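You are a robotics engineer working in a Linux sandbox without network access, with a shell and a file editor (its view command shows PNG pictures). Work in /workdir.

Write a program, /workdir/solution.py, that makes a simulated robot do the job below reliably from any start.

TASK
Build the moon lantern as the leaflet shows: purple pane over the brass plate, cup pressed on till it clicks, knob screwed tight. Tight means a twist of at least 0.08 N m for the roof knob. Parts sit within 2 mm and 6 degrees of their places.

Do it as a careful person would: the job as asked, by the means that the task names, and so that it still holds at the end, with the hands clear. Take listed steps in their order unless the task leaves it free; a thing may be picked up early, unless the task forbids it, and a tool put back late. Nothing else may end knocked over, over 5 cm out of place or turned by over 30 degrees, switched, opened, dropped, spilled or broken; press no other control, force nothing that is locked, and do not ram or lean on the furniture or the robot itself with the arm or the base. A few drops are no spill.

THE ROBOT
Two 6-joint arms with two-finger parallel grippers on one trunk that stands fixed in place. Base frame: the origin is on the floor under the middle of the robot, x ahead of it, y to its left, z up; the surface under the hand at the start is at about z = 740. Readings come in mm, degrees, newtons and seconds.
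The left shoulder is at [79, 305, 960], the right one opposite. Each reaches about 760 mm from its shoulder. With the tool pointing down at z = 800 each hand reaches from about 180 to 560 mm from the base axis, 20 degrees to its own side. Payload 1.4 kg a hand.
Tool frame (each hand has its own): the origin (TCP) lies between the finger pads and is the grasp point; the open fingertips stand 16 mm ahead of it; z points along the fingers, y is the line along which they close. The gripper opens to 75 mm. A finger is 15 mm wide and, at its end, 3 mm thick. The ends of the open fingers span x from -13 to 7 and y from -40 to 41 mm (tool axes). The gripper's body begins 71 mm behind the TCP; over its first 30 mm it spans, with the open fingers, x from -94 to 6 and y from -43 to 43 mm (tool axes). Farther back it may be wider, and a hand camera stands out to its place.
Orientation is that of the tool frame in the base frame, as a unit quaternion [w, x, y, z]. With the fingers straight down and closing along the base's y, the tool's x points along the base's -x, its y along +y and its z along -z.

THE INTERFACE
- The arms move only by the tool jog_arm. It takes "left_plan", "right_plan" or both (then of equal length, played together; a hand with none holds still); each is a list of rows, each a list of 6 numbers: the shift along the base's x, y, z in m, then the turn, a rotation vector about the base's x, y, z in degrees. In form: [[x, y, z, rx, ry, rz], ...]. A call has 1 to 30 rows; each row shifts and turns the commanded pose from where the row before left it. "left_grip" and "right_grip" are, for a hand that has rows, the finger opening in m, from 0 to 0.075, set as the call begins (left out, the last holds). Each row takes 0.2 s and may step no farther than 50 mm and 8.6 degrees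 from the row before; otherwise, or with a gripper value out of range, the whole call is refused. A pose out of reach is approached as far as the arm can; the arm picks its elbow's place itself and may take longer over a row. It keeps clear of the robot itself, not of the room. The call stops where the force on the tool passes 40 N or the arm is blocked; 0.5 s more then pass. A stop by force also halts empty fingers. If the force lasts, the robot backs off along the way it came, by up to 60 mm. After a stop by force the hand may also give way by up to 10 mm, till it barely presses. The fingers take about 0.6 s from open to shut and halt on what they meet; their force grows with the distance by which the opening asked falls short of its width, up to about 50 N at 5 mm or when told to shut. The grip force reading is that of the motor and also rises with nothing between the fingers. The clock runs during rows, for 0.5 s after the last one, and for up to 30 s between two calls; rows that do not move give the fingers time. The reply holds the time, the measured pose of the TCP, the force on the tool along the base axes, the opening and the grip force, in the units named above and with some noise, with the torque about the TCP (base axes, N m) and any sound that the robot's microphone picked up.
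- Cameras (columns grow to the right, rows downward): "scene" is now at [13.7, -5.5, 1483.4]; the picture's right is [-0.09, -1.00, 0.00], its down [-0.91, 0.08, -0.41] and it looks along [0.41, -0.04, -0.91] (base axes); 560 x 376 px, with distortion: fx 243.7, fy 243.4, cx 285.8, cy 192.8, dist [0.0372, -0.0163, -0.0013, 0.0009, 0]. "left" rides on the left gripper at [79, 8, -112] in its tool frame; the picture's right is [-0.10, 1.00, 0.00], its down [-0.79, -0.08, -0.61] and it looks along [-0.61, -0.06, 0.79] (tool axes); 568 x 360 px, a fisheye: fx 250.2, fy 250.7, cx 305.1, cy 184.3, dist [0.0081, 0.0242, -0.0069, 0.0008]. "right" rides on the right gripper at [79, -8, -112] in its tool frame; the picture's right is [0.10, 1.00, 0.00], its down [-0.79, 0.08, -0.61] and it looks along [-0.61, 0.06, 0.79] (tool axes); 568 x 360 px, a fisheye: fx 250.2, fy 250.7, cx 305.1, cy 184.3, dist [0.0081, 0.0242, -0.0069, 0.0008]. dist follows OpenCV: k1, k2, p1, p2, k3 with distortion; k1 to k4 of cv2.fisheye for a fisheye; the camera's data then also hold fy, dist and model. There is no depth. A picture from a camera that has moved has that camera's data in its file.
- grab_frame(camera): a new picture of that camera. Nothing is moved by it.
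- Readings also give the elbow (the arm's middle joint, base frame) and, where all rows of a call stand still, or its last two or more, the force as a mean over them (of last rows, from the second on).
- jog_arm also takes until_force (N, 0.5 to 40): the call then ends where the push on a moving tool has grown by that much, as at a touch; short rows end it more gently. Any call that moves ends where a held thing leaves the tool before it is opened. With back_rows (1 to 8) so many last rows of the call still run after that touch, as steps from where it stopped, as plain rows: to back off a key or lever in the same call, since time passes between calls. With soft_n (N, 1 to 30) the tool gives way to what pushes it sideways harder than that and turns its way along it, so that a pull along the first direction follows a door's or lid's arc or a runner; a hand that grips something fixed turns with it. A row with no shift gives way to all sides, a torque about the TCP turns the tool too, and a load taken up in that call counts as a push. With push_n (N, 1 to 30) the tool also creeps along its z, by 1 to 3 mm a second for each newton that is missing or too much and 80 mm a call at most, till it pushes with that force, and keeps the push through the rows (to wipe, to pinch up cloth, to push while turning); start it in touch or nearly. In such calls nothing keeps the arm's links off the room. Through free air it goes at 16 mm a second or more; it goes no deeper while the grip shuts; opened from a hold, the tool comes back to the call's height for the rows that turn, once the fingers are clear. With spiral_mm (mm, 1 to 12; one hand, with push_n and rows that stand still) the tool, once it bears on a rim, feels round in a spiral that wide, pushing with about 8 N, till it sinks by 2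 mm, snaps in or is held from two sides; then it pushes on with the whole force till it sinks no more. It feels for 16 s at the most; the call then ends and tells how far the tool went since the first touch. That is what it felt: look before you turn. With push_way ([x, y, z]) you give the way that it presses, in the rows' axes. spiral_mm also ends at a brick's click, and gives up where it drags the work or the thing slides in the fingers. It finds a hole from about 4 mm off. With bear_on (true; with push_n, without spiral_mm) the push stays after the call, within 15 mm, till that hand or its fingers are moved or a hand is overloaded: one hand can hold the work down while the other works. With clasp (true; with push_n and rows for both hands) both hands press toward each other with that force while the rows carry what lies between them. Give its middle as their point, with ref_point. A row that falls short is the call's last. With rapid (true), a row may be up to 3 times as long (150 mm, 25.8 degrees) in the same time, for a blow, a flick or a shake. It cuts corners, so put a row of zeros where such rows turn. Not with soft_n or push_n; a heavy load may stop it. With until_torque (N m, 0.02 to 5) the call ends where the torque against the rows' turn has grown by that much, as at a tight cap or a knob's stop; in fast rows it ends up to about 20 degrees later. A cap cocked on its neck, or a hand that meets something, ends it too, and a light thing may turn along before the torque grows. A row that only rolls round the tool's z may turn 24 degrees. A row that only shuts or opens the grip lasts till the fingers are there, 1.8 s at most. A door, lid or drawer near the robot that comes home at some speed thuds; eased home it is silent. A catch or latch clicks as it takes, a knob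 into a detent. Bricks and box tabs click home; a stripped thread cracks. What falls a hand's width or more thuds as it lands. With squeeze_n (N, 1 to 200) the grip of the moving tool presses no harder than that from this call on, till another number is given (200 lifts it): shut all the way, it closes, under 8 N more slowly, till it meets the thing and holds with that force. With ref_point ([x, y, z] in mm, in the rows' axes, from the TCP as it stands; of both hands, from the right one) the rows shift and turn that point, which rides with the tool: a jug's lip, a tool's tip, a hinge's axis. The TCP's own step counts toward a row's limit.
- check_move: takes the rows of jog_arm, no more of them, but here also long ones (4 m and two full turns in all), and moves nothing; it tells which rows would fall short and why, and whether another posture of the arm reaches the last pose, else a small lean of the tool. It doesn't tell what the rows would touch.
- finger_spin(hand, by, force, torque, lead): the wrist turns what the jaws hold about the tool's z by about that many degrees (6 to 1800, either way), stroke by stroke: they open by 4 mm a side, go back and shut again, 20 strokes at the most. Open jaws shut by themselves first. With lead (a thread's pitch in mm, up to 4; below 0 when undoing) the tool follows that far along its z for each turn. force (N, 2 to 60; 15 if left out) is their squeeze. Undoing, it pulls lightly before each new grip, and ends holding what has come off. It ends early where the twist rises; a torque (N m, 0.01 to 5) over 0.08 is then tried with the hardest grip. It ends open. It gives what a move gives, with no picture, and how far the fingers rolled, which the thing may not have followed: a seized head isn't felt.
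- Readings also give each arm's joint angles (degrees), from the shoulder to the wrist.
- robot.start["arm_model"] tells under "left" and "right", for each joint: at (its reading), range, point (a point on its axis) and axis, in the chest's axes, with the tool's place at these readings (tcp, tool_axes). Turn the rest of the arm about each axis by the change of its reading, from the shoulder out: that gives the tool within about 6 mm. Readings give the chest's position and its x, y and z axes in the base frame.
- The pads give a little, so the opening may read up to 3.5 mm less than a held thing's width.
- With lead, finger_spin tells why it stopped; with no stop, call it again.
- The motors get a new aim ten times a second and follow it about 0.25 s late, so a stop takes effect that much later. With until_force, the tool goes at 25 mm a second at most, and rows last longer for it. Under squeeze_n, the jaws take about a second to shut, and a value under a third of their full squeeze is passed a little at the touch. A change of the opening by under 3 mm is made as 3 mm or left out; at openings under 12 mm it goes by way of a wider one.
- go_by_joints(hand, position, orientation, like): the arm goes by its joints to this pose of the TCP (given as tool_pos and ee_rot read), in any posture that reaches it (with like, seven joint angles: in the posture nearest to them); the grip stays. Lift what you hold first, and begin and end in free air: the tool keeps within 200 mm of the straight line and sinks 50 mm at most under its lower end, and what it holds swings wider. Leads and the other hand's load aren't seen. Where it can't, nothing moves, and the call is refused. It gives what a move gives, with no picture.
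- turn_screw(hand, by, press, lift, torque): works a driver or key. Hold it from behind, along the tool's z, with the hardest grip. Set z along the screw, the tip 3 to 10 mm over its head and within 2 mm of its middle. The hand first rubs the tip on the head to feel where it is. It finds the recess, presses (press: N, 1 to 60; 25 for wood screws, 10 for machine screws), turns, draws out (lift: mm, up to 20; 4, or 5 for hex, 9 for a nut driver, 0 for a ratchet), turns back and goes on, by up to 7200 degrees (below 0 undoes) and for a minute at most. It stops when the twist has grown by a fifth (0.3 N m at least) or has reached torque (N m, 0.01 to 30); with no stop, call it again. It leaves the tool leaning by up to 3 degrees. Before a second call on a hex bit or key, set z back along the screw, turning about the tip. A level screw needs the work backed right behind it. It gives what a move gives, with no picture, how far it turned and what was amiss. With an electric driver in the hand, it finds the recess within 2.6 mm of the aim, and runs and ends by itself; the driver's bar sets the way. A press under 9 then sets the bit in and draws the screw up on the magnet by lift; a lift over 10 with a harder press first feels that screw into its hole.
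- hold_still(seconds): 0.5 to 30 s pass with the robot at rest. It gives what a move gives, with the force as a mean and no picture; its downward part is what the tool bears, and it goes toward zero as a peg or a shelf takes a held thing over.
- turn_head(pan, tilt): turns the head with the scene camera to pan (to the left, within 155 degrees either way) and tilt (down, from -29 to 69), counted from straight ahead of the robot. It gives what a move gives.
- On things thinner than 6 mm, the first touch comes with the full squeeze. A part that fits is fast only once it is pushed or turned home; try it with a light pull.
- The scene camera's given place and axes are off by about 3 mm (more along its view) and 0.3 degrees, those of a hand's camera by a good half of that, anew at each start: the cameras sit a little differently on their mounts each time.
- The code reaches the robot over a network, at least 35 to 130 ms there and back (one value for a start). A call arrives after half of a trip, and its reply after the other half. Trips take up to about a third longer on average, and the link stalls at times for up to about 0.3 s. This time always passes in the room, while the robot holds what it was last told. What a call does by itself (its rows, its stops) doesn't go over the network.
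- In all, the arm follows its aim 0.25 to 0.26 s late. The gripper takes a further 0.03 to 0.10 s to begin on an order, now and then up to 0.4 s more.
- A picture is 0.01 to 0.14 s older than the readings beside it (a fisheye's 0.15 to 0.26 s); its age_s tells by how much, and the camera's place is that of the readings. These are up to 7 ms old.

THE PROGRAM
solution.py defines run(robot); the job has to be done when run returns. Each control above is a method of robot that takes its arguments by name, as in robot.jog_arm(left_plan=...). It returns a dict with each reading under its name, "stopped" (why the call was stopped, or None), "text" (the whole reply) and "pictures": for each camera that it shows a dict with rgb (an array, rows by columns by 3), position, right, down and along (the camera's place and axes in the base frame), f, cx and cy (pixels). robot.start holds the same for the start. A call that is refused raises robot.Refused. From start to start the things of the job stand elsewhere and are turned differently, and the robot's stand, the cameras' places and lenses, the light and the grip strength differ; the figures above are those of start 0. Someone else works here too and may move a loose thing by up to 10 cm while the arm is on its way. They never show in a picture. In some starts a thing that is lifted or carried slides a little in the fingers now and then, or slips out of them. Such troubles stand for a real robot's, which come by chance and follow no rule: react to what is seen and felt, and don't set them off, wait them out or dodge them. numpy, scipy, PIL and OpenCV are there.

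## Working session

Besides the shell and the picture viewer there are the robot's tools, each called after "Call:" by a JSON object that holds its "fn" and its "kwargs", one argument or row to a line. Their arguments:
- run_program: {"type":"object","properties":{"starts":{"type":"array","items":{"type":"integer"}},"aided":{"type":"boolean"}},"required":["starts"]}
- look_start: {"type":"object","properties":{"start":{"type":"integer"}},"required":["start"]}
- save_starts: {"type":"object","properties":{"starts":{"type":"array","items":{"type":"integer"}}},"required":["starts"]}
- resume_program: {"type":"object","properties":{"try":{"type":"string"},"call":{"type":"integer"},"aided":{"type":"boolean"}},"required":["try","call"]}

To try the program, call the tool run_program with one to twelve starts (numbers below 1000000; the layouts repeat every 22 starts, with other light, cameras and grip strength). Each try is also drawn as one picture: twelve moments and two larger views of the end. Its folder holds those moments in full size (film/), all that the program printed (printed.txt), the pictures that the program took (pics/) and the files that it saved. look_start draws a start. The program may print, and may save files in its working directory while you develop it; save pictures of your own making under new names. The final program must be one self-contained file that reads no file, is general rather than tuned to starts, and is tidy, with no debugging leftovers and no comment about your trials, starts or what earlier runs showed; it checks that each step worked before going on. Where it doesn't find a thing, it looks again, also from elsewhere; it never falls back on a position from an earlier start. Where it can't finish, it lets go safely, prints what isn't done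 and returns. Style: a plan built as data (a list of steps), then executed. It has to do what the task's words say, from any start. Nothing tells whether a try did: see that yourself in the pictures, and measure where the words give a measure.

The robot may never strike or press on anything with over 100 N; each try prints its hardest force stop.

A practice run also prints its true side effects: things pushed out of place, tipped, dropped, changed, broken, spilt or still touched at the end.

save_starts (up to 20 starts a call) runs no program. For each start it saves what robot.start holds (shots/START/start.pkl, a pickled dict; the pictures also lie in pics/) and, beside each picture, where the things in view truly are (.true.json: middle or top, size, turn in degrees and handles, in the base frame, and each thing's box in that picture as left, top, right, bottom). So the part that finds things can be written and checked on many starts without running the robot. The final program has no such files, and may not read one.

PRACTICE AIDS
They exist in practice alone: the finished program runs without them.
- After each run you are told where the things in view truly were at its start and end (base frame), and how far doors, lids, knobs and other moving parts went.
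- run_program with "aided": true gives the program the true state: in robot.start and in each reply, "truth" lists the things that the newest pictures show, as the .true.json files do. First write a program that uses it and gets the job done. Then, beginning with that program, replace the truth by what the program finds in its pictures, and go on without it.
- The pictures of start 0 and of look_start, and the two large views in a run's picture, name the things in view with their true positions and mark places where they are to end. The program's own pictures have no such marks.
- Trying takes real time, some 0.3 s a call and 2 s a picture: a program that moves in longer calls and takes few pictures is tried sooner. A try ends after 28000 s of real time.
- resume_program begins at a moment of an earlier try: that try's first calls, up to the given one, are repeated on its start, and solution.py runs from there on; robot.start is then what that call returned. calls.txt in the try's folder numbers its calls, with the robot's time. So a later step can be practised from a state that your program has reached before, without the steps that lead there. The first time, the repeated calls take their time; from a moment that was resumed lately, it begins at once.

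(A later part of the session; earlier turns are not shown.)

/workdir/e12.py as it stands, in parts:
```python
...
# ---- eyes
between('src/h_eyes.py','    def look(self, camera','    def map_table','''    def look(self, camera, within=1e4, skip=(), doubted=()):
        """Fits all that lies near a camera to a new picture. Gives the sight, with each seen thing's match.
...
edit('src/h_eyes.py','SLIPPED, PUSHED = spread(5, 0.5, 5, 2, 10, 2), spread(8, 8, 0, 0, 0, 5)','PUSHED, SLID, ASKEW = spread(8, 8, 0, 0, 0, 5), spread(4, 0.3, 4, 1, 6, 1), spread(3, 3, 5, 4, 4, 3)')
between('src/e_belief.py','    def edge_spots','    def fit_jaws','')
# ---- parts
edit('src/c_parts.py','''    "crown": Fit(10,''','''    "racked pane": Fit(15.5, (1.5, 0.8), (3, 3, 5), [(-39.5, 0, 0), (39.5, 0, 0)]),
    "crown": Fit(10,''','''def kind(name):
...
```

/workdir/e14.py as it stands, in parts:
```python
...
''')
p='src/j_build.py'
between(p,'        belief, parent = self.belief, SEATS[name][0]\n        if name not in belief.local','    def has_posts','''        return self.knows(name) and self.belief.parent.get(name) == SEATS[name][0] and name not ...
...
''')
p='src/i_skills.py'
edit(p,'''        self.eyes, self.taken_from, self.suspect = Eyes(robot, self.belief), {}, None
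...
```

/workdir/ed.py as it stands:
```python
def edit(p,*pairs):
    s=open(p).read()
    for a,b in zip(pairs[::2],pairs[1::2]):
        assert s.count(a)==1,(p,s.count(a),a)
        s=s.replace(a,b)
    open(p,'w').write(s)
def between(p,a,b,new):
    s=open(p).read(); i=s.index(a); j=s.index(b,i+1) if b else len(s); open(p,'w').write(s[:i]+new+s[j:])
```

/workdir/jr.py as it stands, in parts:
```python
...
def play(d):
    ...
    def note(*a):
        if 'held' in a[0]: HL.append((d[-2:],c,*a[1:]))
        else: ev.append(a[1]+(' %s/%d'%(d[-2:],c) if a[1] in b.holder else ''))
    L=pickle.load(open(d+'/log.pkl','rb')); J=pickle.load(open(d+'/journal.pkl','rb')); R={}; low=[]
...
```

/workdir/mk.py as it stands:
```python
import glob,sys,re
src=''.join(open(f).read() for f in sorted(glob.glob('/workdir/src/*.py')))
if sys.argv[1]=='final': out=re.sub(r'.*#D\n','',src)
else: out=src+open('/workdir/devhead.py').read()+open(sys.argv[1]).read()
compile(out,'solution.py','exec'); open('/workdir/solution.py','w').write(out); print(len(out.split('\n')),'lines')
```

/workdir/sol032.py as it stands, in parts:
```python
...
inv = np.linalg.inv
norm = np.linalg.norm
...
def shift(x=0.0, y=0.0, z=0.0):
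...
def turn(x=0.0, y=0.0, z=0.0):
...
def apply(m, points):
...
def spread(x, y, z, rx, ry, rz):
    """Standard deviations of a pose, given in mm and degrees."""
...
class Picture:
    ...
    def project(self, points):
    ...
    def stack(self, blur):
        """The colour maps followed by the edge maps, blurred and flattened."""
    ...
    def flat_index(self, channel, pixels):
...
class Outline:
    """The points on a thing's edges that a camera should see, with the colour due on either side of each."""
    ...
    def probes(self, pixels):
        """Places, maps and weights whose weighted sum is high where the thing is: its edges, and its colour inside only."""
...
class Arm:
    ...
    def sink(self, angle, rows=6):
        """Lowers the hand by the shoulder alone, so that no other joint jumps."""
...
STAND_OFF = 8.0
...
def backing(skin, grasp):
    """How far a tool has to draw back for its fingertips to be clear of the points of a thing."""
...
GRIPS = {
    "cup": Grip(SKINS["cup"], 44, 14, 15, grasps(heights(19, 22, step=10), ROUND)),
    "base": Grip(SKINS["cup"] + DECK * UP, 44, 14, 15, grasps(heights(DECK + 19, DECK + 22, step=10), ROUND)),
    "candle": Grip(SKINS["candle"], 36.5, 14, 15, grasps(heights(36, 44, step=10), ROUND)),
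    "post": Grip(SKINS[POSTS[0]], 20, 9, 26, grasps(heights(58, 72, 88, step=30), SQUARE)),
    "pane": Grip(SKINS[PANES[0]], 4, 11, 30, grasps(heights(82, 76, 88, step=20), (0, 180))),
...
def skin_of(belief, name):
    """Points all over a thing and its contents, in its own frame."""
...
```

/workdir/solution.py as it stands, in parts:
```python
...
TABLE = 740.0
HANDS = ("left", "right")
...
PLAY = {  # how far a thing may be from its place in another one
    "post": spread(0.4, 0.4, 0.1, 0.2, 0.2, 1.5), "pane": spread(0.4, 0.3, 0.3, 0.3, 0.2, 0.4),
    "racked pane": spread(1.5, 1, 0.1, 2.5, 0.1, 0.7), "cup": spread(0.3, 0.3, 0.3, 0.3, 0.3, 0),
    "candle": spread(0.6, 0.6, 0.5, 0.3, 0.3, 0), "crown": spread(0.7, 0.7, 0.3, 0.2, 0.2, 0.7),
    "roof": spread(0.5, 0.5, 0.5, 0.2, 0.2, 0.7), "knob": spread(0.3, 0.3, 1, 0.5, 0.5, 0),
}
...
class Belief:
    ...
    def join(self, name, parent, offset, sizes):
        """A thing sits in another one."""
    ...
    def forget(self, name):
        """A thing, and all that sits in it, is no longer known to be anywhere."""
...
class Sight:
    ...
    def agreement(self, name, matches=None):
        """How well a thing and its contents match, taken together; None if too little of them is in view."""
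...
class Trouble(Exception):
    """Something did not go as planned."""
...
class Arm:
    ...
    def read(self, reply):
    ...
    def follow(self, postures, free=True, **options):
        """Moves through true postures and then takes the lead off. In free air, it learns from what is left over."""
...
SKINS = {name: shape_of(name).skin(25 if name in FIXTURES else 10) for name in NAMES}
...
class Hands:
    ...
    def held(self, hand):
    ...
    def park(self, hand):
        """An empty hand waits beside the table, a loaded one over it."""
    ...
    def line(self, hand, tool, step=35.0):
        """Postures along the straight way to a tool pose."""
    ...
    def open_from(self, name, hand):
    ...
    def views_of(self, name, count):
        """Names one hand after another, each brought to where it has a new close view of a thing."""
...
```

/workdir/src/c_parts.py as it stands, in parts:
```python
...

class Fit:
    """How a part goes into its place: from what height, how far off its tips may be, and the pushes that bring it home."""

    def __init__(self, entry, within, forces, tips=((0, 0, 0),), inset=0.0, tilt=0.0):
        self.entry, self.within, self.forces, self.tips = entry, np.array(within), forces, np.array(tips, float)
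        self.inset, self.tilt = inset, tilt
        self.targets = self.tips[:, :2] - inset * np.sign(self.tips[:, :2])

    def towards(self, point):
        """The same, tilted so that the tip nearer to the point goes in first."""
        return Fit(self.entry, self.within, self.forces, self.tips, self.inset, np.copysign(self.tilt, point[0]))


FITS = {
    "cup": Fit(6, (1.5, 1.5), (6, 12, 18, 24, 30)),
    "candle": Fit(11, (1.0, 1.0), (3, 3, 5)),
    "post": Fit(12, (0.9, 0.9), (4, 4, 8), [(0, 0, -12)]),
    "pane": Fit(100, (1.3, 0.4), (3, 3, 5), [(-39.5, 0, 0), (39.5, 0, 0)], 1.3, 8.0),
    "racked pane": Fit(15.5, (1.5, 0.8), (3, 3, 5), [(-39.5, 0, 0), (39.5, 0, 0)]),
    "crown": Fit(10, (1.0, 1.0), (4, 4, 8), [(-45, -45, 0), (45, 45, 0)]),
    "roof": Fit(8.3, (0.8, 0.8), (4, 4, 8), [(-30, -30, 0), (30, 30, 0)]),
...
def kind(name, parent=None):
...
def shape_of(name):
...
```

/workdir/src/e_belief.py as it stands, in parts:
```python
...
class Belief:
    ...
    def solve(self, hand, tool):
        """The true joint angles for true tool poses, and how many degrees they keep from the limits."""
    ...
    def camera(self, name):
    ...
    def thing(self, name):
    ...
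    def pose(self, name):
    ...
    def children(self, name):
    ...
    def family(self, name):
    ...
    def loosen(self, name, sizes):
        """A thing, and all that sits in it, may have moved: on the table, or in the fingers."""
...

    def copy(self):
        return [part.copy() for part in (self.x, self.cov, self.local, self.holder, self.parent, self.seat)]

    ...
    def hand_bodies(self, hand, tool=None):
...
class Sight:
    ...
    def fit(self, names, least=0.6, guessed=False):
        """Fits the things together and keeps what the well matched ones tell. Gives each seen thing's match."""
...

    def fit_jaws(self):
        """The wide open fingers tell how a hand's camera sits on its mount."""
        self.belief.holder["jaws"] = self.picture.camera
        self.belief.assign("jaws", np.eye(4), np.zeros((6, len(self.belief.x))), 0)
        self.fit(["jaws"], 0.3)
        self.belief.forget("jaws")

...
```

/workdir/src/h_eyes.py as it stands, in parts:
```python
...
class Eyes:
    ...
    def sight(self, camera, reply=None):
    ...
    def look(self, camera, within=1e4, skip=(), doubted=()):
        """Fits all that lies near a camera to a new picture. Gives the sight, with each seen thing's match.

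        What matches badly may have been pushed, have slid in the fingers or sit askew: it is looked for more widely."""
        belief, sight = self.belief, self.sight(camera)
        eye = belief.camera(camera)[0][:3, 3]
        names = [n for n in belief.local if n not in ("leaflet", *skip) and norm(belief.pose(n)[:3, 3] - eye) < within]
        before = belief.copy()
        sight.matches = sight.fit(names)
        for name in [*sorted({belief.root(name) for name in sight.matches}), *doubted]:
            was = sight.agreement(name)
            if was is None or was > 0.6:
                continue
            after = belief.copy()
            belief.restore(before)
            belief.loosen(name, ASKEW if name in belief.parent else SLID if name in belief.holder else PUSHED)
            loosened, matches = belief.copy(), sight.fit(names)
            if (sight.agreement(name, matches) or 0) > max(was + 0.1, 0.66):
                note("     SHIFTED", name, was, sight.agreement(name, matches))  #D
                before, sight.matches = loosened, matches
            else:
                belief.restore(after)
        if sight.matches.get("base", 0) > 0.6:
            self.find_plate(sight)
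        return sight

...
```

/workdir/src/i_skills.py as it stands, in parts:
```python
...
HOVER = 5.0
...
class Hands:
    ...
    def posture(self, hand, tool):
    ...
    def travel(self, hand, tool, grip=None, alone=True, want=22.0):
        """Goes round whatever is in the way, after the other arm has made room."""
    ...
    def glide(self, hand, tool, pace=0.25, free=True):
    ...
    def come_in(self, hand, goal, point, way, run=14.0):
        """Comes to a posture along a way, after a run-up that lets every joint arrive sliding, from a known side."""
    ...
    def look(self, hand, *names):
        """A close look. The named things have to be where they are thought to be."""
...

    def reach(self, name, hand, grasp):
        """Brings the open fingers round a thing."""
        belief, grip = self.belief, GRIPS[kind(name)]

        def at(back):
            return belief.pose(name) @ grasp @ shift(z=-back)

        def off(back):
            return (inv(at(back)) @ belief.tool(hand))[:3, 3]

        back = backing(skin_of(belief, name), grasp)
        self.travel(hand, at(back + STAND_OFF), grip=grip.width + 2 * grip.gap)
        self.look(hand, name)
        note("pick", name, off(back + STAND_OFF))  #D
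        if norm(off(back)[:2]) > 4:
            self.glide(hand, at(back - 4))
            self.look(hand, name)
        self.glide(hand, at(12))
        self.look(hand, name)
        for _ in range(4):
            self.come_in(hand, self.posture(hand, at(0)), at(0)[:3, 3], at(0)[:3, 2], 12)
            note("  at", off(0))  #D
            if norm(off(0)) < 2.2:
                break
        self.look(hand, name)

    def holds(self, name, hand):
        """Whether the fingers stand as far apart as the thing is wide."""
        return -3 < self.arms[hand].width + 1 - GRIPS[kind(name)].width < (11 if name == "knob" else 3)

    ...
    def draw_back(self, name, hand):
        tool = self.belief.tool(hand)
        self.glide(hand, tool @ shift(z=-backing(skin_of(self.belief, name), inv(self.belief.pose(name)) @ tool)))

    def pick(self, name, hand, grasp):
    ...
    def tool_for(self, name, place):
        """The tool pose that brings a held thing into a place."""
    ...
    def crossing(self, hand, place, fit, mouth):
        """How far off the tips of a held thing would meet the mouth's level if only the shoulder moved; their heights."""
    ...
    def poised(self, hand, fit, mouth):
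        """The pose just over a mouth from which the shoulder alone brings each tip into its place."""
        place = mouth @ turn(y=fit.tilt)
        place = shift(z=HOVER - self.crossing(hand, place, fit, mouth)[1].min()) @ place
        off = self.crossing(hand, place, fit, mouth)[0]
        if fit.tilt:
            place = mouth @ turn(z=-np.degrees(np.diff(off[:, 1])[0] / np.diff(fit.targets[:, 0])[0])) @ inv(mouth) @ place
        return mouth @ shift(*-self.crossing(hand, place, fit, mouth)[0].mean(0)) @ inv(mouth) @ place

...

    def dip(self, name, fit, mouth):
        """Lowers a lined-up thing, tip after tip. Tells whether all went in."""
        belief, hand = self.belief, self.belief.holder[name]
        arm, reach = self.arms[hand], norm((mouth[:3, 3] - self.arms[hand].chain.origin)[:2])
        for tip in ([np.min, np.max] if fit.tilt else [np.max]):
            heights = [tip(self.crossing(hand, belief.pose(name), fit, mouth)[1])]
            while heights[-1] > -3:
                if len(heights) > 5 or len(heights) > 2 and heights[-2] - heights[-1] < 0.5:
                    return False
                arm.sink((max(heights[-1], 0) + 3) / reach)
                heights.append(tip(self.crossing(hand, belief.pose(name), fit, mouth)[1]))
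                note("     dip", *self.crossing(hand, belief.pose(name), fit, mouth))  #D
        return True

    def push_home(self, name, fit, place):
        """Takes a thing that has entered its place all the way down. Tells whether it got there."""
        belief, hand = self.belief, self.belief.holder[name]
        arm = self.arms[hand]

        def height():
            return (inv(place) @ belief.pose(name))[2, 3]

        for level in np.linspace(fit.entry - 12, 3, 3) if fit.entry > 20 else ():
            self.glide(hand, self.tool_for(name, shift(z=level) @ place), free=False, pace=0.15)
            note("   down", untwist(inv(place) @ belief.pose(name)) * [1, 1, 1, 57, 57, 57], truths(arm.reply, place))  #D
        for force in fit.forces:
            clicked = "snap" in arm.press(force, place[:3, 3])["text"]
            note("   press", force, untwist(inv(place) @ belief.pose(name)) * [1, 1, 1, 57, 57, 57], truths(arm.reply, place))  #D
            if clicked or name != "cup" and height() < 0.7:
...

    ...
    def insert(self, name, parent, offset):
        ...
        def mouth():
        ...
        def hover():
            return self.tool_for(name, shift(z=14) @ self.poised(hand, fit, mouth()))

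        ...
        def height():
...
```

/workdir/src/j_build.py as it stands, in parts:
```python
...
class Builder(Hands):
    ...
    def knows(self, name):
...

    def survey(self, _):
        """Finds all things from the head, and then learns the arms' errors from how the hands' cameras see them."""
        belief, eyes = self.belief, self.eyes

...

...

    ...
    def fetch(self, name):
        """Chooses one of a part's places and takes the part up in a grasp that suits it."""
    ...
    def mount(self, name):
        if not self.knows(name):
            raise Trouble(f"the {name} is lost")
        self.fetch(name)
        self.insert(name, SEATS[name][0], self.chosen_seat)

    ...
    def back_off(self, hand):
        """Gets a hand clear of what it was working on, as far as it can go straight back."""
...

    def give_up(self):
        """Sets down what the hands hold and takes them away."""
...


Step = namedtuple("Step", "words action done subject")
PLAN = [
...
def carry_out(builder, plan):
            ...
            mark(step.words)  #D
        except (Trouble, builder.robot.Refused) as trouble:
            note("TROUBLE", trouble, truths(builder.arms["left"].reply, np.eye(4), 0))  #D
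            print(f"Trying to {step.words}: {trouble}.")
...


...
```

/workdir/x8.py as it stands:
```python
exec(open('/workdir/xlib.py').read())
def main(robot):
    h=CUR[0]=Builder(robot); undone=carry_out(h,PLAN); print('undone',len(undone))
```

```bash
cd /workdir && cat > e1.py <<'E'
from ed import *
p='src/i_skills.py'
between(p,"    def reach(self","    def holds(",'''    def leeway(self, hand, tool, back):
        """How far, up to back, the arm can draw straight back from a tool pose."""
        backs = np.linspace(0, back, 12)
        able = self.belief.solve(hand, np.array([tool @ shift(z=-by) for by in backs[1:]]))[1] > 1
        return backs[np.cumprod(able).sum()]

    def reach(self, name, hand, grasp):
        """Brings the open fingers round a thing."""
        belief, grip = self.belief, GRIPS[kind(name)]

        def at(back):
            return belief.pose(name) @ grasp @ shift(z=-self.leeway(hand, belief.pose(name) @ grasp, back))

        def off(back):
            return (inv(at(back)) @ belief.tool(hand))[:3, 3]

        back = backing(skin_of(belief, name), grasp)
        self.travel(hand, at(back + STAND_OFF), grip=grip.width + 2 * grip.gap)
        self.look(hand, name)
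        note("pick", name, off(back + STAND_OFF))  #D
        if norm(off(back)[:2]) > 4:
            self.glide(hand, at(back - 4))
            self.look(hand, name)
        self.glide(hand, at(12))
        self.look(hand, name)
        for _ in range(4):
            self.come_in(hand, self.posture(hand, at(0)), at(0)[:3, 3], at(0)[:3, 2], 12)
            note("  at", off(0))  #D
            if norm(off(0)) < 2.2:
                break
        self.look(hand, name)

''')
edit(p,'''        self.glide(hand, tool @ shift(z=-backing(skin_of(self.belief, name), inv(self.belief.pose(name)) @ tool)))
''','''        back = backing(skin_of(self.belief, name), inv(self.belief.pose(name)) @ tool)
        self.glide(hand, tool @ shift(z=-self.leeway(hand, tool, back)))
''',
'''        place = mouth @ turn(y=fit.tilt)
        place = shift(z=HOVER - self.crossing(hand, place, fit, mouth)[1].min()) @ place
''','''        place = mouth @ fit.over(HOVER)
''',
'''self.tool_for(name, shift(z=14) @ self.poised(hand, fit, mouth()))''','''self.tool_for(name, mouth() @ fit.over(HOVER + 14))''')
between(p,"    def dip(self","    def push_home(",'''    def dip(self, name, fit, mouth):
        """Lowers a lined-up thing, tip after tip. Tells whether all went in: one that is caught stalls or strays."""
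        belief, hand = self.belief, self.belief.holder[name]
        arm, reach = self.arms[hand], norm((mouth[:3, 3] - self.arms[hand].chain.origin)[:2])
        for tip in ([np.min, np.max] if fit.tilt else [np.max]):
            off, heights = start, _ = self.crossing(hand, belief.pose(name), fit, mouth)
            levels = [tip(heights)]
            while levels[-1] > -fit.depth:
                stalled = len(levels) > 5 or len(levels) > 2 and levels[-2] - levels[-1] < 0.5
                if stalled or levels[-1] > -1 and norm(off - start, axis=1).max() > 2.2:
                    return False
                arm.sink((np.clip(levels[-1], 0, 12) + 3) / reach)
                off, heights = self.crossing(hand, belief.pose(name), fit, mouth)
                levels.append(tip(heights))
                note("     dip", off, heights)  #D
        return True

''')
p='src/c_parts.py'
between(p,"class Fit:","FITS = {",'''class Fit:
    """How a part goes into its place: from what height, how far off its tips may be, and the pushes that bring it home.

    It has surely entered once its tips are at a depth. A tilted part goes in with one tip after the other."""

    def __init__(self, entry, within, forces, tips=((0, 0, 0),), inset=0.0, tilt=0.0, depth=3.0):
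        self.entry, self.within, self.forces, self.tips = entry, np.array(within), forces, np.array(tips, float)
        self.inset, self.tilt, self.depth = inset, tilt, depth
        self.targets = self.tips[:, :2] - inset * np.sign(self.tips[:, :2])

    def towards(self, point):
        """The same, tilted so that the tip nearer to the point goes in first."""
        return Fit(self.entry, self.within, self.forces, self.tips, self.inset, np.copysign(self.tilt, point[0]), self.depth)

    def over(self, height):
        """The part's pose, seen from the mouth of its place, when its lowest tip is at a height."""
        return shift(z=height - apply(turn(y=self.tilt), self.tips)[:, 2].min()) @ turn(y=self.tilt)


''')
edit(p,'(6, 12, 18, 24, 30)),','(6, 12, 18, 24, 30), depth=0.5),')
p='src/e_belief.py'
edit(p,'''    def copy(self):
''','''    def lower(self, name, by):
        """A held thing, with all that sits in it, has slid down in the fingers, and has perhaps turned there."""
        tool = self.tool(self.holder[name])
        for member in self.family(name):
            self.local[member] = inv(tool) @ shift(z=-by) @ tool @ self.local[member]
        self.loosen(name, spread(1, 0.2, 1.5, 1, 2, 0.5))

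    def copy(self):
''','''    def fit_jaws(self):
''','''    def sag(self, name):
        """How far a thing has plainly slid down in the fingers of this camera's hand, or zero.

        Most of its edges run the way that it slides, so only those count that do not."""
        belief, picture, drops = self.belief, self.picture, np.arange(-4, 15.1, 0.5)
        back, place = inv(belief.camera(picture.camera)[0]), belief.pose(name)
        bodies = [(back @ finger, shape, -0.5) for finger, shape in belief.hand_bodies(picture.camera)]
        bodies += [(back @ belief.pose(child), shape_of(child), 0) for child in belief.children(name)]
        outline = Outline(picture, shape_of(name), back @ shift(z=-3) @ place, bodies)
        pixels = np.array([picture.project(apply(back @ shift(z=-drop) @ place, outline.points)) for drop in drops])
        telling = np.minimum(np.abs(((pixels[10] - pixels[8]) * outline.normals).sum(1)), 1) ** 2
        if telling.sum() < 5:
            return 0.0
        spots, channels, weights = outline.probes(pixels[0])
        values = picture.stack(0.8)[picture.flat_index(channels, spots + (pixels - pixels[0])[:, :, None])]
        scores = (values * weights).sum(2) @ telling / telling.sum()
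        gains = np.where(drops >= 2.5, scores - scores[np.abs(drops) <= 1].max() - 0.01 * drops, 0)
        return drops[gains.argmax()] * (gains.max() > 0.07)

    def fit_jaws(self):
''')
p='src/h_eyes.py'
edit(p,'''        before = belief.copy()
''','''        for name in [name for name in names if belief.holder.get(name) == camera and name not in belief.parent]:
            drop = sight.sag(name)
            if drop:
                note("     SAG", name, drop)  #D
                belief.lower(name, drop)
        before = belief.copy()
''')
E
python e1.py && grep -n "belief.holder\b" src/h_eyes.py | head -3; sed -i "s/ev.append(a\[1\]+(' %s\/%d'%(d\[-2:\],c) if a\[1\] in b.holder else ''))/ev.append(a[1]+(' %s\/%d %s%.1f'%(d[-2:],c,a[0].strip()[:2],a[2]) if a[1] in b.holder else ''))/" jr.py; cat jr_make.py; time python jr.py 031 ''
```

```text
37:        for name in [name for name in names if belief.holder.get(name) == camera and name not in belief.parent]:
50:            belief.loosen(name, ASKEW if name in belief.parent else SLID if name in belief.holder else PUSHED)
# jr_make.py sol.py run : replays a run with the code it had, and writes its journal of belief operations
import sys,glob,pickle,os
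d=glob.glob('/workdir/runs/%s*'%sys.argv[2])[0]; src=open(sys.argv[1]).read()
exec(src[:src.index('# ---- dev')]); dh=open('/workdir/devhead.py').read(); exec(dh[:dh.index('CUR = [None]')])
note=mark=lambda *a:0; truths=lambda *a:''
L=pickle.load(open(d+'/log.pkl','rb')); m0=sorted(glob.glob(d+'/st/m*.pkl'))[0]; st=pickle.load(open(m0,'rb')); J=[]; depth=[0]
class Fake:
    Refused=Trouble
    def __getattr__(s,n):
        def call(**kw):
            c,nn,_,r=L[CALLS[0]]; assert nn==n,(c,nn,n); CALLS[0]+=1
            return dict(r,pictures={kw['camera']:pickle.load(open(d+'/st/p%03d.pkl'%c,'rb'))[2]}) if n=='grab_frame' else r
        return call
h=revive(Builder,Fake(),st)
for a in h.arms.values(): a.reply=[r for c,n,k,r in L[:st['calls']] if n!='grab_frame'][-1]
def hook(cls,n,rec=True):
    f=getattr(cls,n)
    def g(s,*a,**k):
        if not depth[0] and rec: J.append((n,[None if isinstance(x,Sight) else x for x in a],k,{x:(y.q,y.aim,y.width) for x,y in h.arms.items()},CALLS[0]+(n=='look')))
        depth[0]+=1
        try: return f(s,*a,**k)
        finally: depth[0]-=1
    setattr(cls,n,g)
for n in 'arm_moved arm_touched take loosen join set_down put forget'.split(): hook(Belief,n)
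for n in('look','discover'): hook(Eyes,n)
_bn=best_nudge
def best_nudge(*a):
    depth[0]+=1
    try: return _bn(*a)
    finally: depth[0]-=1
import contextlib,io
try:
    with contextlib.redirect_stdout(io.StringIO()): carry_out(h,PLAN[1:])
except (AssertionError,IndexError) as e: print('diverged',e)
pickle.dump(J,open(d+'/journal.pkl','wb')); print(d,len(J),CALLS[0],len(L))
cup 0.0±0.7 0.1±0.3 -0.3±0.8 -1.5±2.2 | candle -0.1±0.7 -0.0±0.3 0.6±0.7 -1.2±0.7 | crown -0.3±0.4 0.2±0.2 0.1±0.3 0.0±0.1 | roof 0.8±0.5 -0.0±0.3 0.5±0.3 -0.1±0.2 | knob 0.9±0.6 0.0±0.4 0.0±0.1 -0.3±0.3 | post -0.1±0.4 0.0±0.3 0.3±0.4 -0.4±0.7 | pane -0.0±0.5 0.3±0.4 0.5±0.4 0.0±0.2 | shifted {'knob': 3, 'knob 42/439 SA3.5': 1, 'base': 1} low {'base': 4, 'candle': 6}
real	2m40.321s
user	3m3.261s
sys	0m3.500s
```

```bash
cd /workdir && (for s in 49 52; do python jr_make.py sol032.py 032_start$s; done & for s in 53 56; do python jr_make.py sol032.py 032_start$s; done; wait) 2>&1 | tail -8; sed -n '/^def report/,/^if __name__/p' t34.py; time python jr.py 032 '' r | cut -c1-1500
```

```text
/workdir/runs/032_start53 541 465 465
/workdir/runs/032_start49 670 575 575
diverged (548, 'grab_frame', 'jog_arm')
/workdir/runs/032_start56 691 547 780
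/workdir/runs/032_start52 609 518 518
def report(R):
    for k in TN:
        rows=[(r,n,np.mean([x[1] for x in v],0),np.mean([x[2] for x in v])) for (r,n),v in R.items() if kind(n)==k]
        if rows: E=np.array([r[2] for r in rows]); print(k,'mean',E.mean(0).round(1),'sd',E.std(0).round(1),'|',' '.join('%s/%d:%s'%(r[0],r[3],','.join('%.1f'%x for x in r[2][[0,2]])) for r in rows)[:260])
if __name__=='__main__':
cup mean [-0.   0.   0.2 -0.8] sd [0.7 0.4 0.2 0.2] | 49/19:0.9,0.1 52/40:-1.0,0.6 53/21:0.0,0.1 56/40:-0.0,0.1
candle mean [ 0.4 -0.3  0.4 -0.6] sd [0.5 0.2 0.6 0.9] | 49/9:0.6,-0.2 52/11:-0.3,0.3 53/12:1.2,0.1 56/46:0.3,1.3
crown mean [ 0.2  0.2 -0.2  0. ] sd [0.  0.5 0.2 0.2] | 49/10:0.2,0.0 52/10:0.2,-0.3 53/8:0.2,-0.3
roof mean [ 0.8 -0.   0.1  0.2] sd [0.3 0.5 0.2 0.1] | 49/20:1.2,0.2 52/20:0.7,0.2 53/20:0.5,-0.2
knob mean [ 0.8  0.2  0.1 -0.6] sd [0.6 0.7 0.3 0.5] | 49/58:1.5,-0.1 52/74:0.2,-0.2 53/90:0.6,0.6
post mean [-0.2 -0.   0.3 -0.2] sd [0.4 0.5 0.6 0.6] | 49/28:0.1,-0.2 49/28:0.3,0.2 49/30:0.0,-0.3 49/18:-0.3,-0.4 52/18:-0.4,0.1 52/19:-1.2,1.4 52/30:0.7,1.8 52/20:-0.1,1.2 53/9:0.0,0.2 53/9:-0.2,0.1 53/19:-0.0,0.4 53/20:-0.6,0.2 56/20:-0.5,0.6 56/18:-0.0,-0.6 56/19:-0.4,0.3 56/30:-0.4,-0.1
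pane mean [-0.   0.3  0.7 -0.3] sd [0.7 0.4 1.5 0.6] | 49/18:0.3,0.4 49/27:-0.7,4.7 49/27:1.2,-0.8 49/38:1.0,-0.1 52/27:-0.9,0.9 52/27:0.1,0.2 52/27:0.1,0.0 52/28:-1.4,-0.7 53/18:-0.8,2.3 53/17:0.3,0.1 53/28:0.3,-0.9 53/27:-0.4,2.3 56/37:0.6,0.4
shifted {'roof 49/52 SA4.0': 1, 'crown': 1, 'roof 52/51 SA4.5': 1, 'post 1 52/120 SA5.0': 1, 'yellow 52/328 SA5.5': 1, 'teal 52/372 SA4.0': 1, 'post rack': 1, 'post 2 53/130 SA5.0': 1, 'post 4 53/191 SA3.0': 1, 'pane rack': 1, 'crown 53/363 SA5.0': 1, 'crown 56/68 SA8.5': 1, 'post 1 56/138 SA9.5': 1, 'post 1 56/140 SA2.5': 1, 'post 1 56/162 SH0.5': 1, 'post 1 56/362 SA3.5': 1, 'post 2 56/420 SA3.0': 1} low {'crown': 2, 'base': 1}
real	2m53.215s
user	3m15.703s
sys	0m3.763s
```

```bash
cd /workdir && cat > e2.py <<'E'
from ed import *
p='src/j_build.py'
edit(p,'''        if not self.knows(name):
            raise Trouble(f"the {name} is lost")
        self.fetch(name)
''','''        if not self.knows(name):
            self.retrieve(name)
        self.fetch(name)
''','''    def survey(self, _):
''','''    def retrieve(self, name):
        """Looks whether a post or a pane that has slipped out stands in its rack again."""
        rack, offset = self.taken_from[name]
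        self.belief.join(name, rack, offset, PLAY[kind(name, rack)])
        if not any((self.eyes.look(hand, 420, doubted=[name]).agreement(name) or 0) > 0.6 for hand in self.views_of(name, 2)):
            self.belief.forget(name)
            raise Trouble(f"the {name} is lost")

    def survey(self, _):
''')
between(p,"    def give_up(","Step = namedtuple",'''    def lay_down(self, name):
        """Lowers a thing beside the work until it bears on something, and lets go of it."""
        belief, hand = self.belief, self.belief.holder[name]
        self.park(hand)
        height = apply(belief.pose(name), SKINS[name])[:, 2].min() - TABLE
        with suppress(Trouble):
            self.arms[hand].follow(self.line(hand, shift(z=-height) @ belief.tool(hand)), False, pace=0.2, until_force=8)
        self.open_from(name, hand)
        belief.forget(name)
        self.back_off(hand)

    def give_up(self):
        """Sets down what the hands hold, one way or another, and takes them away."""
        for hand in HANDS:
            for free in (self.put_back, self.lay_down):
                with suppress(Exception):
                    self.back_off(hand)
                    if self.held(hand):
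                        free(self.held(hand))
            with suppress(Exception):
                self.park(hand)


''')
edit(p,'''        except (Trouble, builder.robot.Refused) as trouble:
''','''        except Exception as trouble:  # whatever it was, the hands have to get clear before anything else is done
            import traceback; isinstance(trouble, Trouble) or note("TROUBLE Traceback", traceback.format_exc())  #D
''')
E
python e2.py && python mk.py x8.py && cp solution.py sol033.py && python -c "import ast;ast.parse(open('solution.py').read())" && cat xlib.py | head -30
```

```text
2475 lines
import traceback
def run(robot):
    try: main(Rec(robot))
    except Exception: note(traceback.format_exc()); print(traceback.format_exc()[-600:])
    finally: pickle.dump(LOG,open('log.pkl','wb')); pickle.dump(SHORT,open('short.pkl','wb'))
def survey(h):
    for hand in HANDS: h.park(hand)
    h.robot.turn_head(pan=0,tilt=62); s=h.eyes.sight('scene'); h.eyes.map_table(s)
    for n in RESTS: h.eyes.discover(s,n)
    for hand,side in zip(HANDS,(1,-1)):
        for tool in (shift(330,side*380,970)@turn(z=side*15)@turn(y=175),shift(360,side*110,960)@turn(z=-side*25)@turn(y=168)):
            h.travel(hand,tool,want=40); h.eyes.look(hand)
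    mark('survey')
def fetch(h,name,parent,offsets,hands=HANDS):
    b=h.belief; g=GRIPS[kind(name)]; offsets=np.array(offsets)
    cost,hand,grasp,k=best_transfer(b,name,b.pose(parent)@offsets,g.entry,hands=hands); note('plan',name,cost,hand,k,'lean',180-tilt_of(grasp),grasp[:3,3])
    h.pick(name,hand,grasp); h.lift(name,g.lift); off=offsets[k]
    h.travel(hand,h.tool_for(name,shift(z=g.entry+22)@b.pose(parent)@off)); h.look(hand); note('  hover',h.miss(name,b.pose(parent)@off))
    return hand,off
def down(h,name,parent,off,heights,**kw):
    b=h.belief; hand=b.holder[name]; a=h.arms[hand]
    for z in heights:
        h.glide(hand,h.tool_for(name,shift(z=z)@b.pose(parent)@off),free=False,**kw); pre=h.miss(name,b.pose(parent)@off)
        b.loosen(name,spread(.5,0,.5,.3,.7,.3)); b.loosen(b.root(parent),spread(1,1,0,0,0,.5)); h.look(hand)
        note('  down',z,pre,h.miss(name,b.pose(parent)@off),'lag',np.degrees(a.aim-a.q),'F',np.array(a.reply[hand+'_contact_force']))
SPIN=[turn(z=a) for a in ROUND]
def stat(h,name,P,tag):
    b=h.belief; hand=b.holder[name]; a=h.arms[hand]; note('  '+tag,h.miss(name,P),'lag',np.degrees(a.aim-a.q),'F',np.array(a.reply[hand+'_contact_force']))
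def relook(h,name,parent):
    b=h.belief; b.arm_touched(b.holder[name]); b.loosen(name,spread(.3,0,.3,.3,.5,.3)); b.loosen(b.root(parent),spread(1,1,0,0,0,.5)); h.look(b.holder[name])
```

Call:
{"fn": "run_program", "kwargs": {
  "starts": [49,52,56,55,58,60],
  "aided": true
}}

```text
start 49: the program ran to its end; ended at 985 s after 420 calls; force stops 0; side effects: none; picture: runs/033_start49/film.png
truly, at the start (base frame, mm): lantern base middle [534.0, 98.0, 754.0], turned 167.0 degrees; battery candle middle [340.0, 394.0, 771.0], turned 120.0 degrees; grooved post middle [614.0, 472.0, 809.0], turned -91.0 degrees; grooved post middle [613.0, 412.0, 809.0], turned -1.0 degrees; grooved post middle [612.0, 352.0, 809.0], turned -91.0 degrees; grooved post middle [611.0, 292.0, 809.0], turned -1.0 degrees; lantern pane middle [537.0, -253.0, 797.0], turned -89.0 degrees; lantern pane middle [425.0, -254.0, 797.0], turned -89.0 degrees; lantern pane middle [593.0, -252.0, 797.0], turned -89.0 degrees; lantern pane middle [481.0, -253.0, 797.0], turned -89.0 degrees; lantern crown middle [427.0, 264.0, 746.0], turned -80.0 degrees; lantern roof middle [482.0, -105.0, 773.0], turned -93.0 degrees; candle cup middle [381.0, 74.0, 750.0], turned -76.0 degrees; roof knob middle [497.0, 563.0, 754.0], turned -29.0 degrees; pane holder middle [511.0, -253.0, 752.0], turned -89.0 degrees; post holder middle [613.0, 382.0, 750.0], turned -91.0 degrees
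truly, at the end (base frame, mm): lantern base middle [391.0, -26.0, 754.0], turned -178.0 degrees; battery candle middle [391.0, -26.0, 802.0], turned 65.0 degrees; grooved post middle [434.0, 21.0, 811.0], turned -178.0 degrees; grooved post middle [348.0, -73.0, 811.0], turned 3.0 degrees; grooved post middle [438.0, -69.0, 811.0], turned 92.0 degrees; grooved post middle [344.0, 17.0, 811.0], turned -88.0 degrees; lantern pane middle [389.0, 19.0, 811.0], turned -178.0 degrees; lantern pane middle [346.0, -28.0, 811.0], turned -88.0 degrees; lantern pane middle [577.0, -283.0, 797.0], turned -111.0 degrees; lantern pane middle [472.0, -243.0, 797.0], turned -111.0 degrees; lantern crown middle [427.0, 264.0, 746.0], turned -80.0 degrees; lantern roof middle [376.0, -485.0, 773.0], turned -120.0 degrees; candle cup middle [391.0, -26.0, 772.0], turned -59.0 degrees; roof knob middle [497.0, 563.0, 754.0], turned -29.0 degrees; pane holder middle [501.0, -255.0, 752.0], turned -111.0 degrees
Trying to slide the yellow pane in: the yellow is not where it was.
Trying to slide the yellow pane in: the yellow is not where it was.
Trying to slide the yellow pane in: the yellow is not where it was.
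Trying to slide the yellow pane in: the yellow is not where it was.
Trying to slide the yellow pane in: the yellow is not where it was.
undone 7

start 52: the program ran to its end; ended at 1466 s after 603 calls; force stops 0; side effects: none; picture: runs/033_start52/film.png
truly, at the start (base frame, mm): lantern base middle [526.0, 102.0, 754.0], turned 85.0 degrees; battery candle middle [393.0, 519.0, 771.0], turned 33.0 degrees; grooved post middle [553.0, 497.0, 809.0], turned -90.0 degrees; grooved post middle [553.0, 437.0, 809.0], turned 0.0 degrees; grooved post middle [553.0, 377.0, 809.0], turned -90.0 degrees; grooved post middle [553.0, 317.0, 809.0], turned 0.0 degrees; lantern pane middle [503.0, -245.0, 797.0], turned -105.0 degrees; lantern pane middle [395.0, -217.0, 797.0], turned -105.0 degrees; lantern pane middle [557.0, -259.0, 797.0], turned -105.0 degrees; lantern pane middle [449.0, -231.0, 797.0], turned -105.0 degrees; lantern crown middle [411.0, 303.0, 746.0], turned -124.0 degrees; lantern roof middle [465.0, -77.0, 773.0], turned 177.0 degrees; candle cup middle [611.0, -49.0, 750.0], turned -57.0 degrees; roof knob middle [637.0, 209.0, 754.0], turned 42.0 degrees; pane holder middle [478.0, -239.0, 752.0], turned -105.0 degrees; post holder middle [553.0, 407.0, 750.0], turned -90.0 degrees
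truly, at the end (base frame, mm): lantern base middle [374.0, -3.0, 754.0], turned 73.0 degrees; grooved post middle [430.0, 26.0, 811.0], turned 163.0 degrees; grooved post middle [344.0, 53.0, 811.0], turned -107.0 degrees; grooved post middle [317.0, -33.0, 811.0], turned -18.0 degrees; lantern pane middle [387.0, 39.0, 811.0], turned 162.0 degrees; lantern pane middle [331.0, 10.0, 811.0], turned -108.0 degrees; lantern crown middle [374.0, -3.0, 868.0], turned 162.0 degrees; lantern roof middle [374.0, -3.0, 899.0], turned -108.0 degrees; roof knob middle [374.0, -3.0, 940.0], turned 134.0 degrees
undone 0

start 56: the program ran to its end; ended at 1613 s after 683 calls; force stops 0; side effects: none; picture: runs/033_start56/film.png
truly, at the start (base frame, mm): lantern base middle [450.0, -210.0, 754.0], turned 77.0 degrees; battery candle middle [679.0, 119.0, 771.0], turned 127.0 degrees; grooved post middle [558.0, 305.0, 809.0], turned -90.0 degrees; grooved post middle [558.0, 245.0, 809.0], turned 0.0 degrees; grooved post middle [558.0, 185.0, 809.0], turned -90.0 degrees; grooved post middle [558.0, 125.0, 809.0], turned 0.0 degrees; lantern pane middle [526.0, -376.0, 797.0], turned -88.0 degrees; lantern pane middle [414.0, -380.0, 797.0], turned -88.0 degrees; lantern pane middle [582.0, -374.0, 797.0], turned -88.0 degrees; lantern pane middle [470.0, -378.0, 797.0], turned -88.0 degrees; lantern crown middle [465.0, -26.0, 746.0], turned -120.0 degrees; lantern roof middle [638.0, -219.0, 773.0], turned 136.0 degrees; candle cup middle [370.0, 215.0, 750.0], turned -128.0 degrees; roof knob middle [474.0, 330.0, 754.0], turned 41.0 degrees; pane holder middle [500.0, -377.0, 752.0], turned -88.0 degrees; post holder middle [558.0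, 215.0, 750.0], turned -90.0 degrees
truly, at the end (base frame, mm): lantern base middle [418.0, -33.0, 754.0], turned 60.0 degrees; grooved post middle [480.0, -17.0, 811.0], turned 150.0 degrees; grooved post middle [357.0, -49.0, 811.0], turned -30.0 degrees; grooved post middle [402.0, 28.0, 811.0], turned -120.0 degrees; grooved post middle [434.0, -95.0, 811.0], turned 60.0 degrees; lantern pane middle [441.0, 6.0, 811.0], turned -31.0 degrees; lantern pane middle [380.0, -10.0, 811.0], turned 59.0 degrees; lantern pane middle [395.0, -72.0, 811.0], turned -31.0 degrees; lantern crown middle [418.0, -33.0, 868.0], turned -121.0 degrees; lantern roof middle [418.0, -33.0, 899.0], turned 59.0 degrees; roof knob middle [418.0, -33.0, 940.0], turned 104.0 degrees
undone 0

start 55: the program ran to its end; ended at 1438 s after 575 calls; force stops 0; side effects: none; picture: runs/033_start55/film.png
truly, at the start (base frame, mm): lantern base middle [527.0, 26.0, 754.0], turned 82.0 degrees; battery candle middle [336.0, 395.0, 771.0], turned 88.0 degrees; grooved post middle [545.0, 380.0, 809.0], turned -73.0 degrees; grooved post middle [562.0, 322.0, 809.0], turned 17.0 degrees; grooved post middle [580.0, 265.0, 809.0], turned -73.0 degrees; grooved post middle [597.0, 207.0, 809.0], turned 17.0 degrees; lantern pane middle [464.0, -358.0, 797.0], turned -108.0 degrees; lantern pane middle [358.0, -323.0, 797.0], turned -108.0 degrees; lantern pane middle [518.0, -376.0, 797.0], turned -108.0 degrees; lantern pane middle [411.0, -341.0, 797.0], turned -108.0 degrees; lantern crown middle [403.0, 268.0, 746.0], turned -30.0 degrees; lantern roof middle [549.0, -140.0, 773.0], turned 69.0 degrees; candle cup middle [342.0, -69.0, 750.0], turned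 -17.0 degrees; roof knob middle [466.0, 441.0, 754.0], turned -14.0 degrees; pane holder middle [440.0, -350.0, 752.0], turned -108.0 degrees; post holder middle [571.0, 293.0, 750.0], turned -73.0 degrees
truly, at the end (base frame, mm): lantern base middle [373.0, -22.0, 754.0], turned 70.0 degrees; grooved post middle [346.0, 36.0, 811.0], turned -110.0 degrees; grooved post middle [400.0, -79.0, 811.0], turned 70.0 degrees; grooved post middle [430.0, 5.0, 811.0], turned 161.0 degrees; grooved post middle [315.0, -49.0, 811.0], turned -20.0 degrees; lantern pane middle [388.0, 21.0, 811.0], turned 160.0 degrees; lantern pane middle [330.0, -6.0, 811.0], turned -110.0 degrees; lantern pane middle [357.0, -64.0, 811.0], turned 160.0 degrees; lantern crown middle [373.0, -22.0, 868.0], turned -110.0 degrees; lantern roof middle [373.0, -22.0, 899.0], turned 69.0 degrees; roof knob middle [373.0, -22.0, 940.0], turned 130.0 degrees; pane holder middle [440.0, -350.0, 752.0], turned -108.0 degrees
undone 0

start 58: the program ran to its end; ended at 1423 s after 545 calls; force stops 0; side effects: none; picture: runs/033_start58/film.png
truly, at the start (base frame, mm): lantern base middle [356.0, 50.0, 754.0], turned 91.0 degrees; battery candle middle [654.0, 278.0, 771.0], turned 174.0 degrees; grooved post middle [479.0, 351.0, 809.0], turned -97.0 degrees; grooved post middle [471.0, 291.0, 809.0], turned -7.0 degrees; grooved post middle [463.0, 232.0, 809.0], turned -97.0 degrees; grooved post middle [456.0, 172.0, 809.0], turned -7.0 degrees; lantern pane middle [499.0, -276.0, 797.0], turned -92.0 degrees; lantern pane middle [387.0, -273.0, 797.0], turned -92.0 degrees; lantern pane middle [555.0, -278.0, 797.0], turned -92.0 degrees; lantern pane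 middle [443.0, -275.0, 797.0], turned -92.0 degrees; lantern crown middle [341.0, 288.0, 746.0], turned -86.0 degrees; lantern roof middle [472.0, -127.0, 773.0], turned -94.0 degrees; candle cup middle [490.0, 72.0, 750.0], turned -111.0 degrees; roof knob middle [474.0, 513.0, 754.0], turned 123.0 degrees; pane holder middle [473.0, -275.0, 752.0], turned -92.0 degrees; post holder middle [467.0, 262.0, 750.0], turned -97.0 degrees
truly, at the end (base frame, mm): lantern base middle [357.0, 50.0, 754.0], turned 83.0 degrees; grooved post middle [318.0, 100.0, 811.0], turned -97.0 degrees; grooved post middle [307.0, 10.0, 811.0], turned -6.0 degrees; grooved post middle [407.0, 89.0, 811.0], turned 173.0 degrees; lantern pane middle [363.0, 95.0, 811.0], turned 173.0 degrees; lantern pane middle [313.0, 55.0, 811.0], turned -97.0 degrees; lantern crown middle [358.0, 50.0, 868.0], turned -97.0 degrees; lantern roof middle [358.0, 50.0, 899.0], turned -8.0 degrees; roof knob middle [358.0, 50.0, 940.0], turned 128.0 degrees
Trying to put the roof on: the right arm was held up (stopped in row 6 (right hand): the held thing left the tool; the commanded pose is now the measured one).
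undone 0

start 60: the program ran to its end; ended at 1484 s after 609 calls; force stops 0; side effects: none; picture: runs/033_start60/film.png
truly, at the start (base frame, mm): lantern base middle [551.0, -71.0, 754.0], turned -56.0 degrees; battery candle middle [322.0, 241.0, 771.0], turned -77.0 degrees; grooved post middle [571.0, 254.0, 809.0], turned -78.0 degrees; grooved post middle [583.0, 195.0, 809.0], turned 12.0 degrees; grooved post middle [596.0, 136.0, 809.0], turned -78.0 degrees; grooved post middle [608.0, 77.0, 809.0], turned 12.0 degrees; lantern pane middle [477.0, -412.0, 797.0], turned -115.0 degrees; lantern pane middle [376.0, -364.0, 797.0], turned -115.0 degrees; lantern pane middle [528.0, -436.0, 797.0], turned -115.0 degrees; lantern pane middle [427.0, -388.0, 797.0], turned -115.0 degrees; lantern crown middle [447.0, 163.0, 746.0], turned -94.0 degrees; lantern roof middle [494.0, -234.0, 773.0], turned -2.0 degrees; candle cup middle [388.0, -145.0, 750.0], turned -40.0 degrees; roof knob middle [538.0, 349.0, 754.0], turned -33.0 degrees; pane holder middle [454.0, -401.0, 752.0], turned -115.0 degrees; post holder middle [590.0, 165.0, 750.0], turned -78.0 degrees
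truly, at the end (base frame, mm): lantern base middle [385.0, -30.0, 754.0], turned -114.0 degrees; grooved post middle [362.0, 29.0, 811.0], turned -113.0 degrees; grooved post middle [325.0, -53.0, 811.0], turned -24.0 degrees; grooved post middle [444.0, -7.0, 811.0], turned 157.0 degrees; lantern pane middle [343.0, -12.0, 811.0], turned -114.0 degrees; lantern pane middle [403.0, 11.0, 811.0], turned 156.0 degrees; lantern crown middle [385.0, -30.0, 868.0], turned -114.0 degrees; lantern roof middle [385.0, -30.0, 899.0], turned 65.0 degrees; roof knob middle [385.0, -30.0, 940.0], turned 155.0 degrees; pane holder middle [454.0, -401.0, 752.0], turned -115.0 degrees
undone 0
```

```bash
cd /workdir; grep -v "    line\|     dip" runs/033_start49/notes.txt | sed -n '/MARK slide the orange/,$p' | cut -c1-200 | head -30; for d in runs/033*; do echo $d; grep "BLOCKED\|SAG\|TIGHT\|SHIFTED\|NUDGE\|RELAY" $d/notes.txt | sed -e 's/  */ /g' | cut -c1-34 | tr '\n' '|' | cut -c1-900; echo; done
```

```text
[376] ==== MARK slide the orange pane in cpu 87
[376] PLAN yellow 2.21 right 20.0
[376] travel right [464.0,-262.0,883.0] 2 0
[378] pick yellow [6.6,-0.7,2.2]
[380]      low: cup 0.44(0.8)
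[382]      low: yellow 0.42(0.8) post 4 0.37(0.4)
[383]   at [-0.8,1.3,-0.1]
[384]      low: yellow 0.41(0.8)
[384] TROUBLE the yellow is not where it was 
[385] travel right [130.0,-560.0,1000.0] 1 0
[388] RECOVER {'pane rack': 0.87, 'post rack': 0.88, 'roof': 0.88, 'base': 0.77, 'crown': 0.96, 'knob': 0.93} pane rack
[388] ==== MARK slide the yellow pane in cpu 90
[388] PLAN yellow 2.18 right 20.0
[388] travel right [462.0,-261.0,883.0] 1 0
[390] pick yellow [-0.6,5.6,1.1]
[392]      low: yellow 0.41(0.8)
[392] TROUBLE the yellow is not where it was 
[393] travel right [130.0,-560.0,1000.0] 1 0
[396] RECOVER {'pane rack': 0.88, 'post rack': 0.89, 'roof': 0.95, 'base': 0.78, 'crown': 0.96, 'knob': 0.94} pane rack
[396] ==== MARK slide the yellow pane in cpu 91
[396] PLAN yellow 2.18 right 20.0
[396] travel right [461.0,-261.0,883.0] 1 0
[398]      low: yellow 0.43(0.8)
[398] pick yellow [-1.8,3.7,1.5]
[400]      low: yellow 0.44(0.8)
[402]      low: yellow 0.42(0.8) post 4 0.40(0.4)
[402] TROUBLE the yellow is not where it was 
[403] travel right [130.0,-560.0,1000.0] 1 0
[406] RECOVER {'pane rack': 0.88, 'post rack': 0.88, 'roof': 0.96, 'base': 0.77, 'crown': 0.97, 'knob': 0.94} pane rack
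[406] ==== MARK slide the yellow pane in cpu 93
runs/033_start49
[39] RELAY roof 3.33 right [376.0,|[112] NUDGE post rack 5.79 [0.6,-3|[154] BLOCKED 0.0 0.0 post(435,20,|[193] BLOCKED 0.0 0.0 post(350,-73|[200] BLOCKED 0.0 0.0 post(350,-73|[207] BLOCKED 1.5 0.0 post(349,-74|[215] BLOCKED -1.5 0.0 post(351,-7|[235] SAG post 3 4.5|[269] BLOCKED 0.0 0.0 post(346,17,|[274] BLOCKED 0.0 0.0 post(346,17,|[280] BLOCKED 1.5 0.0 post(346,17,|[293] NUDGE pane rack 7.34 [0.2,20|

runs/033_start52
[36] RELAY roof 3.4 right [392.0,-|[123] SAG post 1 5.5|[151] SAG post 2 3.5|[177] SAG post 3 3.0|[180] SAG post 3 2.5|[325] BLOCKED 0.0 0.0 pane(329,-11|[410] RELAY knob 6.22 left [356.8,|[600] TIGHT 12.22 -30.0|

runs/033_start55
[110] BLOCKED 0.0 0.0 post(338,26,|[151] BLOCKED 0.0 0.0 post(413,-77|[389] SAG roof 5.5|[572] TIGHT 11.69 -30.0|

runs/033_start56
[39] RELAY crown 3.97 left [424.0,|[136] BLOCKED 0.0 0.0 post(468,8,8|[141] BLOCKED 0.0 0.0 post(468,9,8|[172] BLOCKED 0.0 0.0 post(380,-82|[206] BLOCKED 0.0 0.0 post(379,8,8|[238] BLOCKED 0.0 0.0 post(470,-80|[252] NUDGE pane rack 7.96 [-13.7,|[321] SAG orange 7.0|[679] TIGHT 13.37 -60.0|

runs/033_start58
[79] SAG post 1 9.5|[89] BLOCKED 0.0 0.0 post(312,94,8|[140] SAG post 3 2.5|[293] SAG teal 3.0|[541] TIGHT 7.22 -30.0|

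runs/033_start60
[15] SHIFTED knob 0.5 0.77|[23] SHIFTED base 0.52 0.7|[85] NUDGE post rack 6.98 [20.7,-3|[85] RELAY crown 3.81 left [396.0,|[203] BLOCKED 0.0 0.0 post(334,-70|[421] RELAY knob 4.29 left [332.0,|[606] TIGHT 12.79 -30.0|
```

```bash
cd /workdir && cat show.py | head -30; python show.py 033_start49 1.5 384 392; grep -n "COLOURS" -A14 src/a_geom.py | head -40
```

```text
# show.py run scale call[:x0,y0,x1,y1] ...   (refits from the saved state; call prefixed with r = raw)
from dev import *
sc=float(sys.argv[2]); ims=[]
for a in sys.argv[3:]:
    run=sys.argv[1]
    if '/' in a: run,a=a.split('/')
    c,_,box=a.partition(':'); h,cam=snap(run,c.lstrip('r'))
    if c[0]=='r': im=cv2.resize((255*(h.eyes.sight(cam).picture.rgb/255.)**.75).astype(np.uint8),None,fx=sc,fy=sc,interpolation=cv2.INTER_CUBIC)
    else: S=h.eyes.look(cam,420 if cam!='scene' else 1e4); im=overlay(S,s=sc,matches=S.matches)
    x0,y0,x1,y1=(int(float(v)*sc) for v in (box.split(',') if box else (0,0,560,360))); im=np.ascontiguousarray(im[y0:y1,x0:x1]); cv2.putText(im,a.split(':')[0],(3,15),0,.6,(0,255,0),2); ims.append(im)
H,W=max(i.shape[0] for i in ims),max(i.shape[1] for i in ims); ims=[np.pad(i,((0,H-i.shape[0]),(0,W-i.shape[1]),(0,0))) for i in ims]
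n=max(1,min(len(ims),1600//W))
while len(ims)%n: ims.append(ims[0]*0)
save('a',np.vstack([np.hstack(ims[i:i+n]) for i in range(0,len(ims),n)]))
22:COLOURS = {
23-    "table": ((106, 150), (0.11, 0.40), (0.20, 9)),
24-    "walnut": ((-15, 42), (0.08, 0.56), (0.10, 0.56)),
25-    "beech": ((32, 66), (0.16, 0.48), (0.32, 9)),
26-    "copper": ((8, 33), (0.46, 9), (0.15, 9)),
27-    "brass": ((32, 68), (0.44, 9), (0.12, 9)),
28-    "white": ((-999, 106), (-1, 0.23), (0.45, 9)),
29-    "paper": ((-999, 999), (-1, 0.13), (0.50, 9)),
30-    "black": ((-999, 999), (-1, 0.34), (-1, 0.31)),
31-    "purple": ((-115, -55), (0.22, 9), (0.12, 9)),
32-    "orange": ((14, 38), (0.45, 9), (0.25, 9)),
33-    "teal": ((158, 195), (0.38, 9), (0.15, 9)),
34-    "yellow": ((40, 66), (0.44, 9), (0.20, 9)),
35-}
36-
--
170:        self.colours = np.array([list(COLOURS).index(s[3]) if s[3] else -1 for s in self.solids] + [-1])
171-        return self
172-
173-    def hit(self, eye, ends, grow=0.0):
174-        """For lines from eye to ends: the share of the way at which each first meets the shape, and the solid met."""
175-        way = ends - eye
176-        length = norm(way, axis=1)
177-        first, which = np.full(len(ends), np.inf), np.full(len(ends), -1)
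178-        for k, (planes, middle, radius, _) in enumerate(self.solids):
179-            to = middle - eye
180-            near = np.flatnonzero(to @ to - (way @ to / length) ** 2 < (radius + 2 * abs(grow)) ** 2)
181-            if not len(near):
182-                continue
183-            rate = way[near] @ planes[:, :3].T
184-            rate[np.abs(rate) < 1e-9] = 1e-9
```

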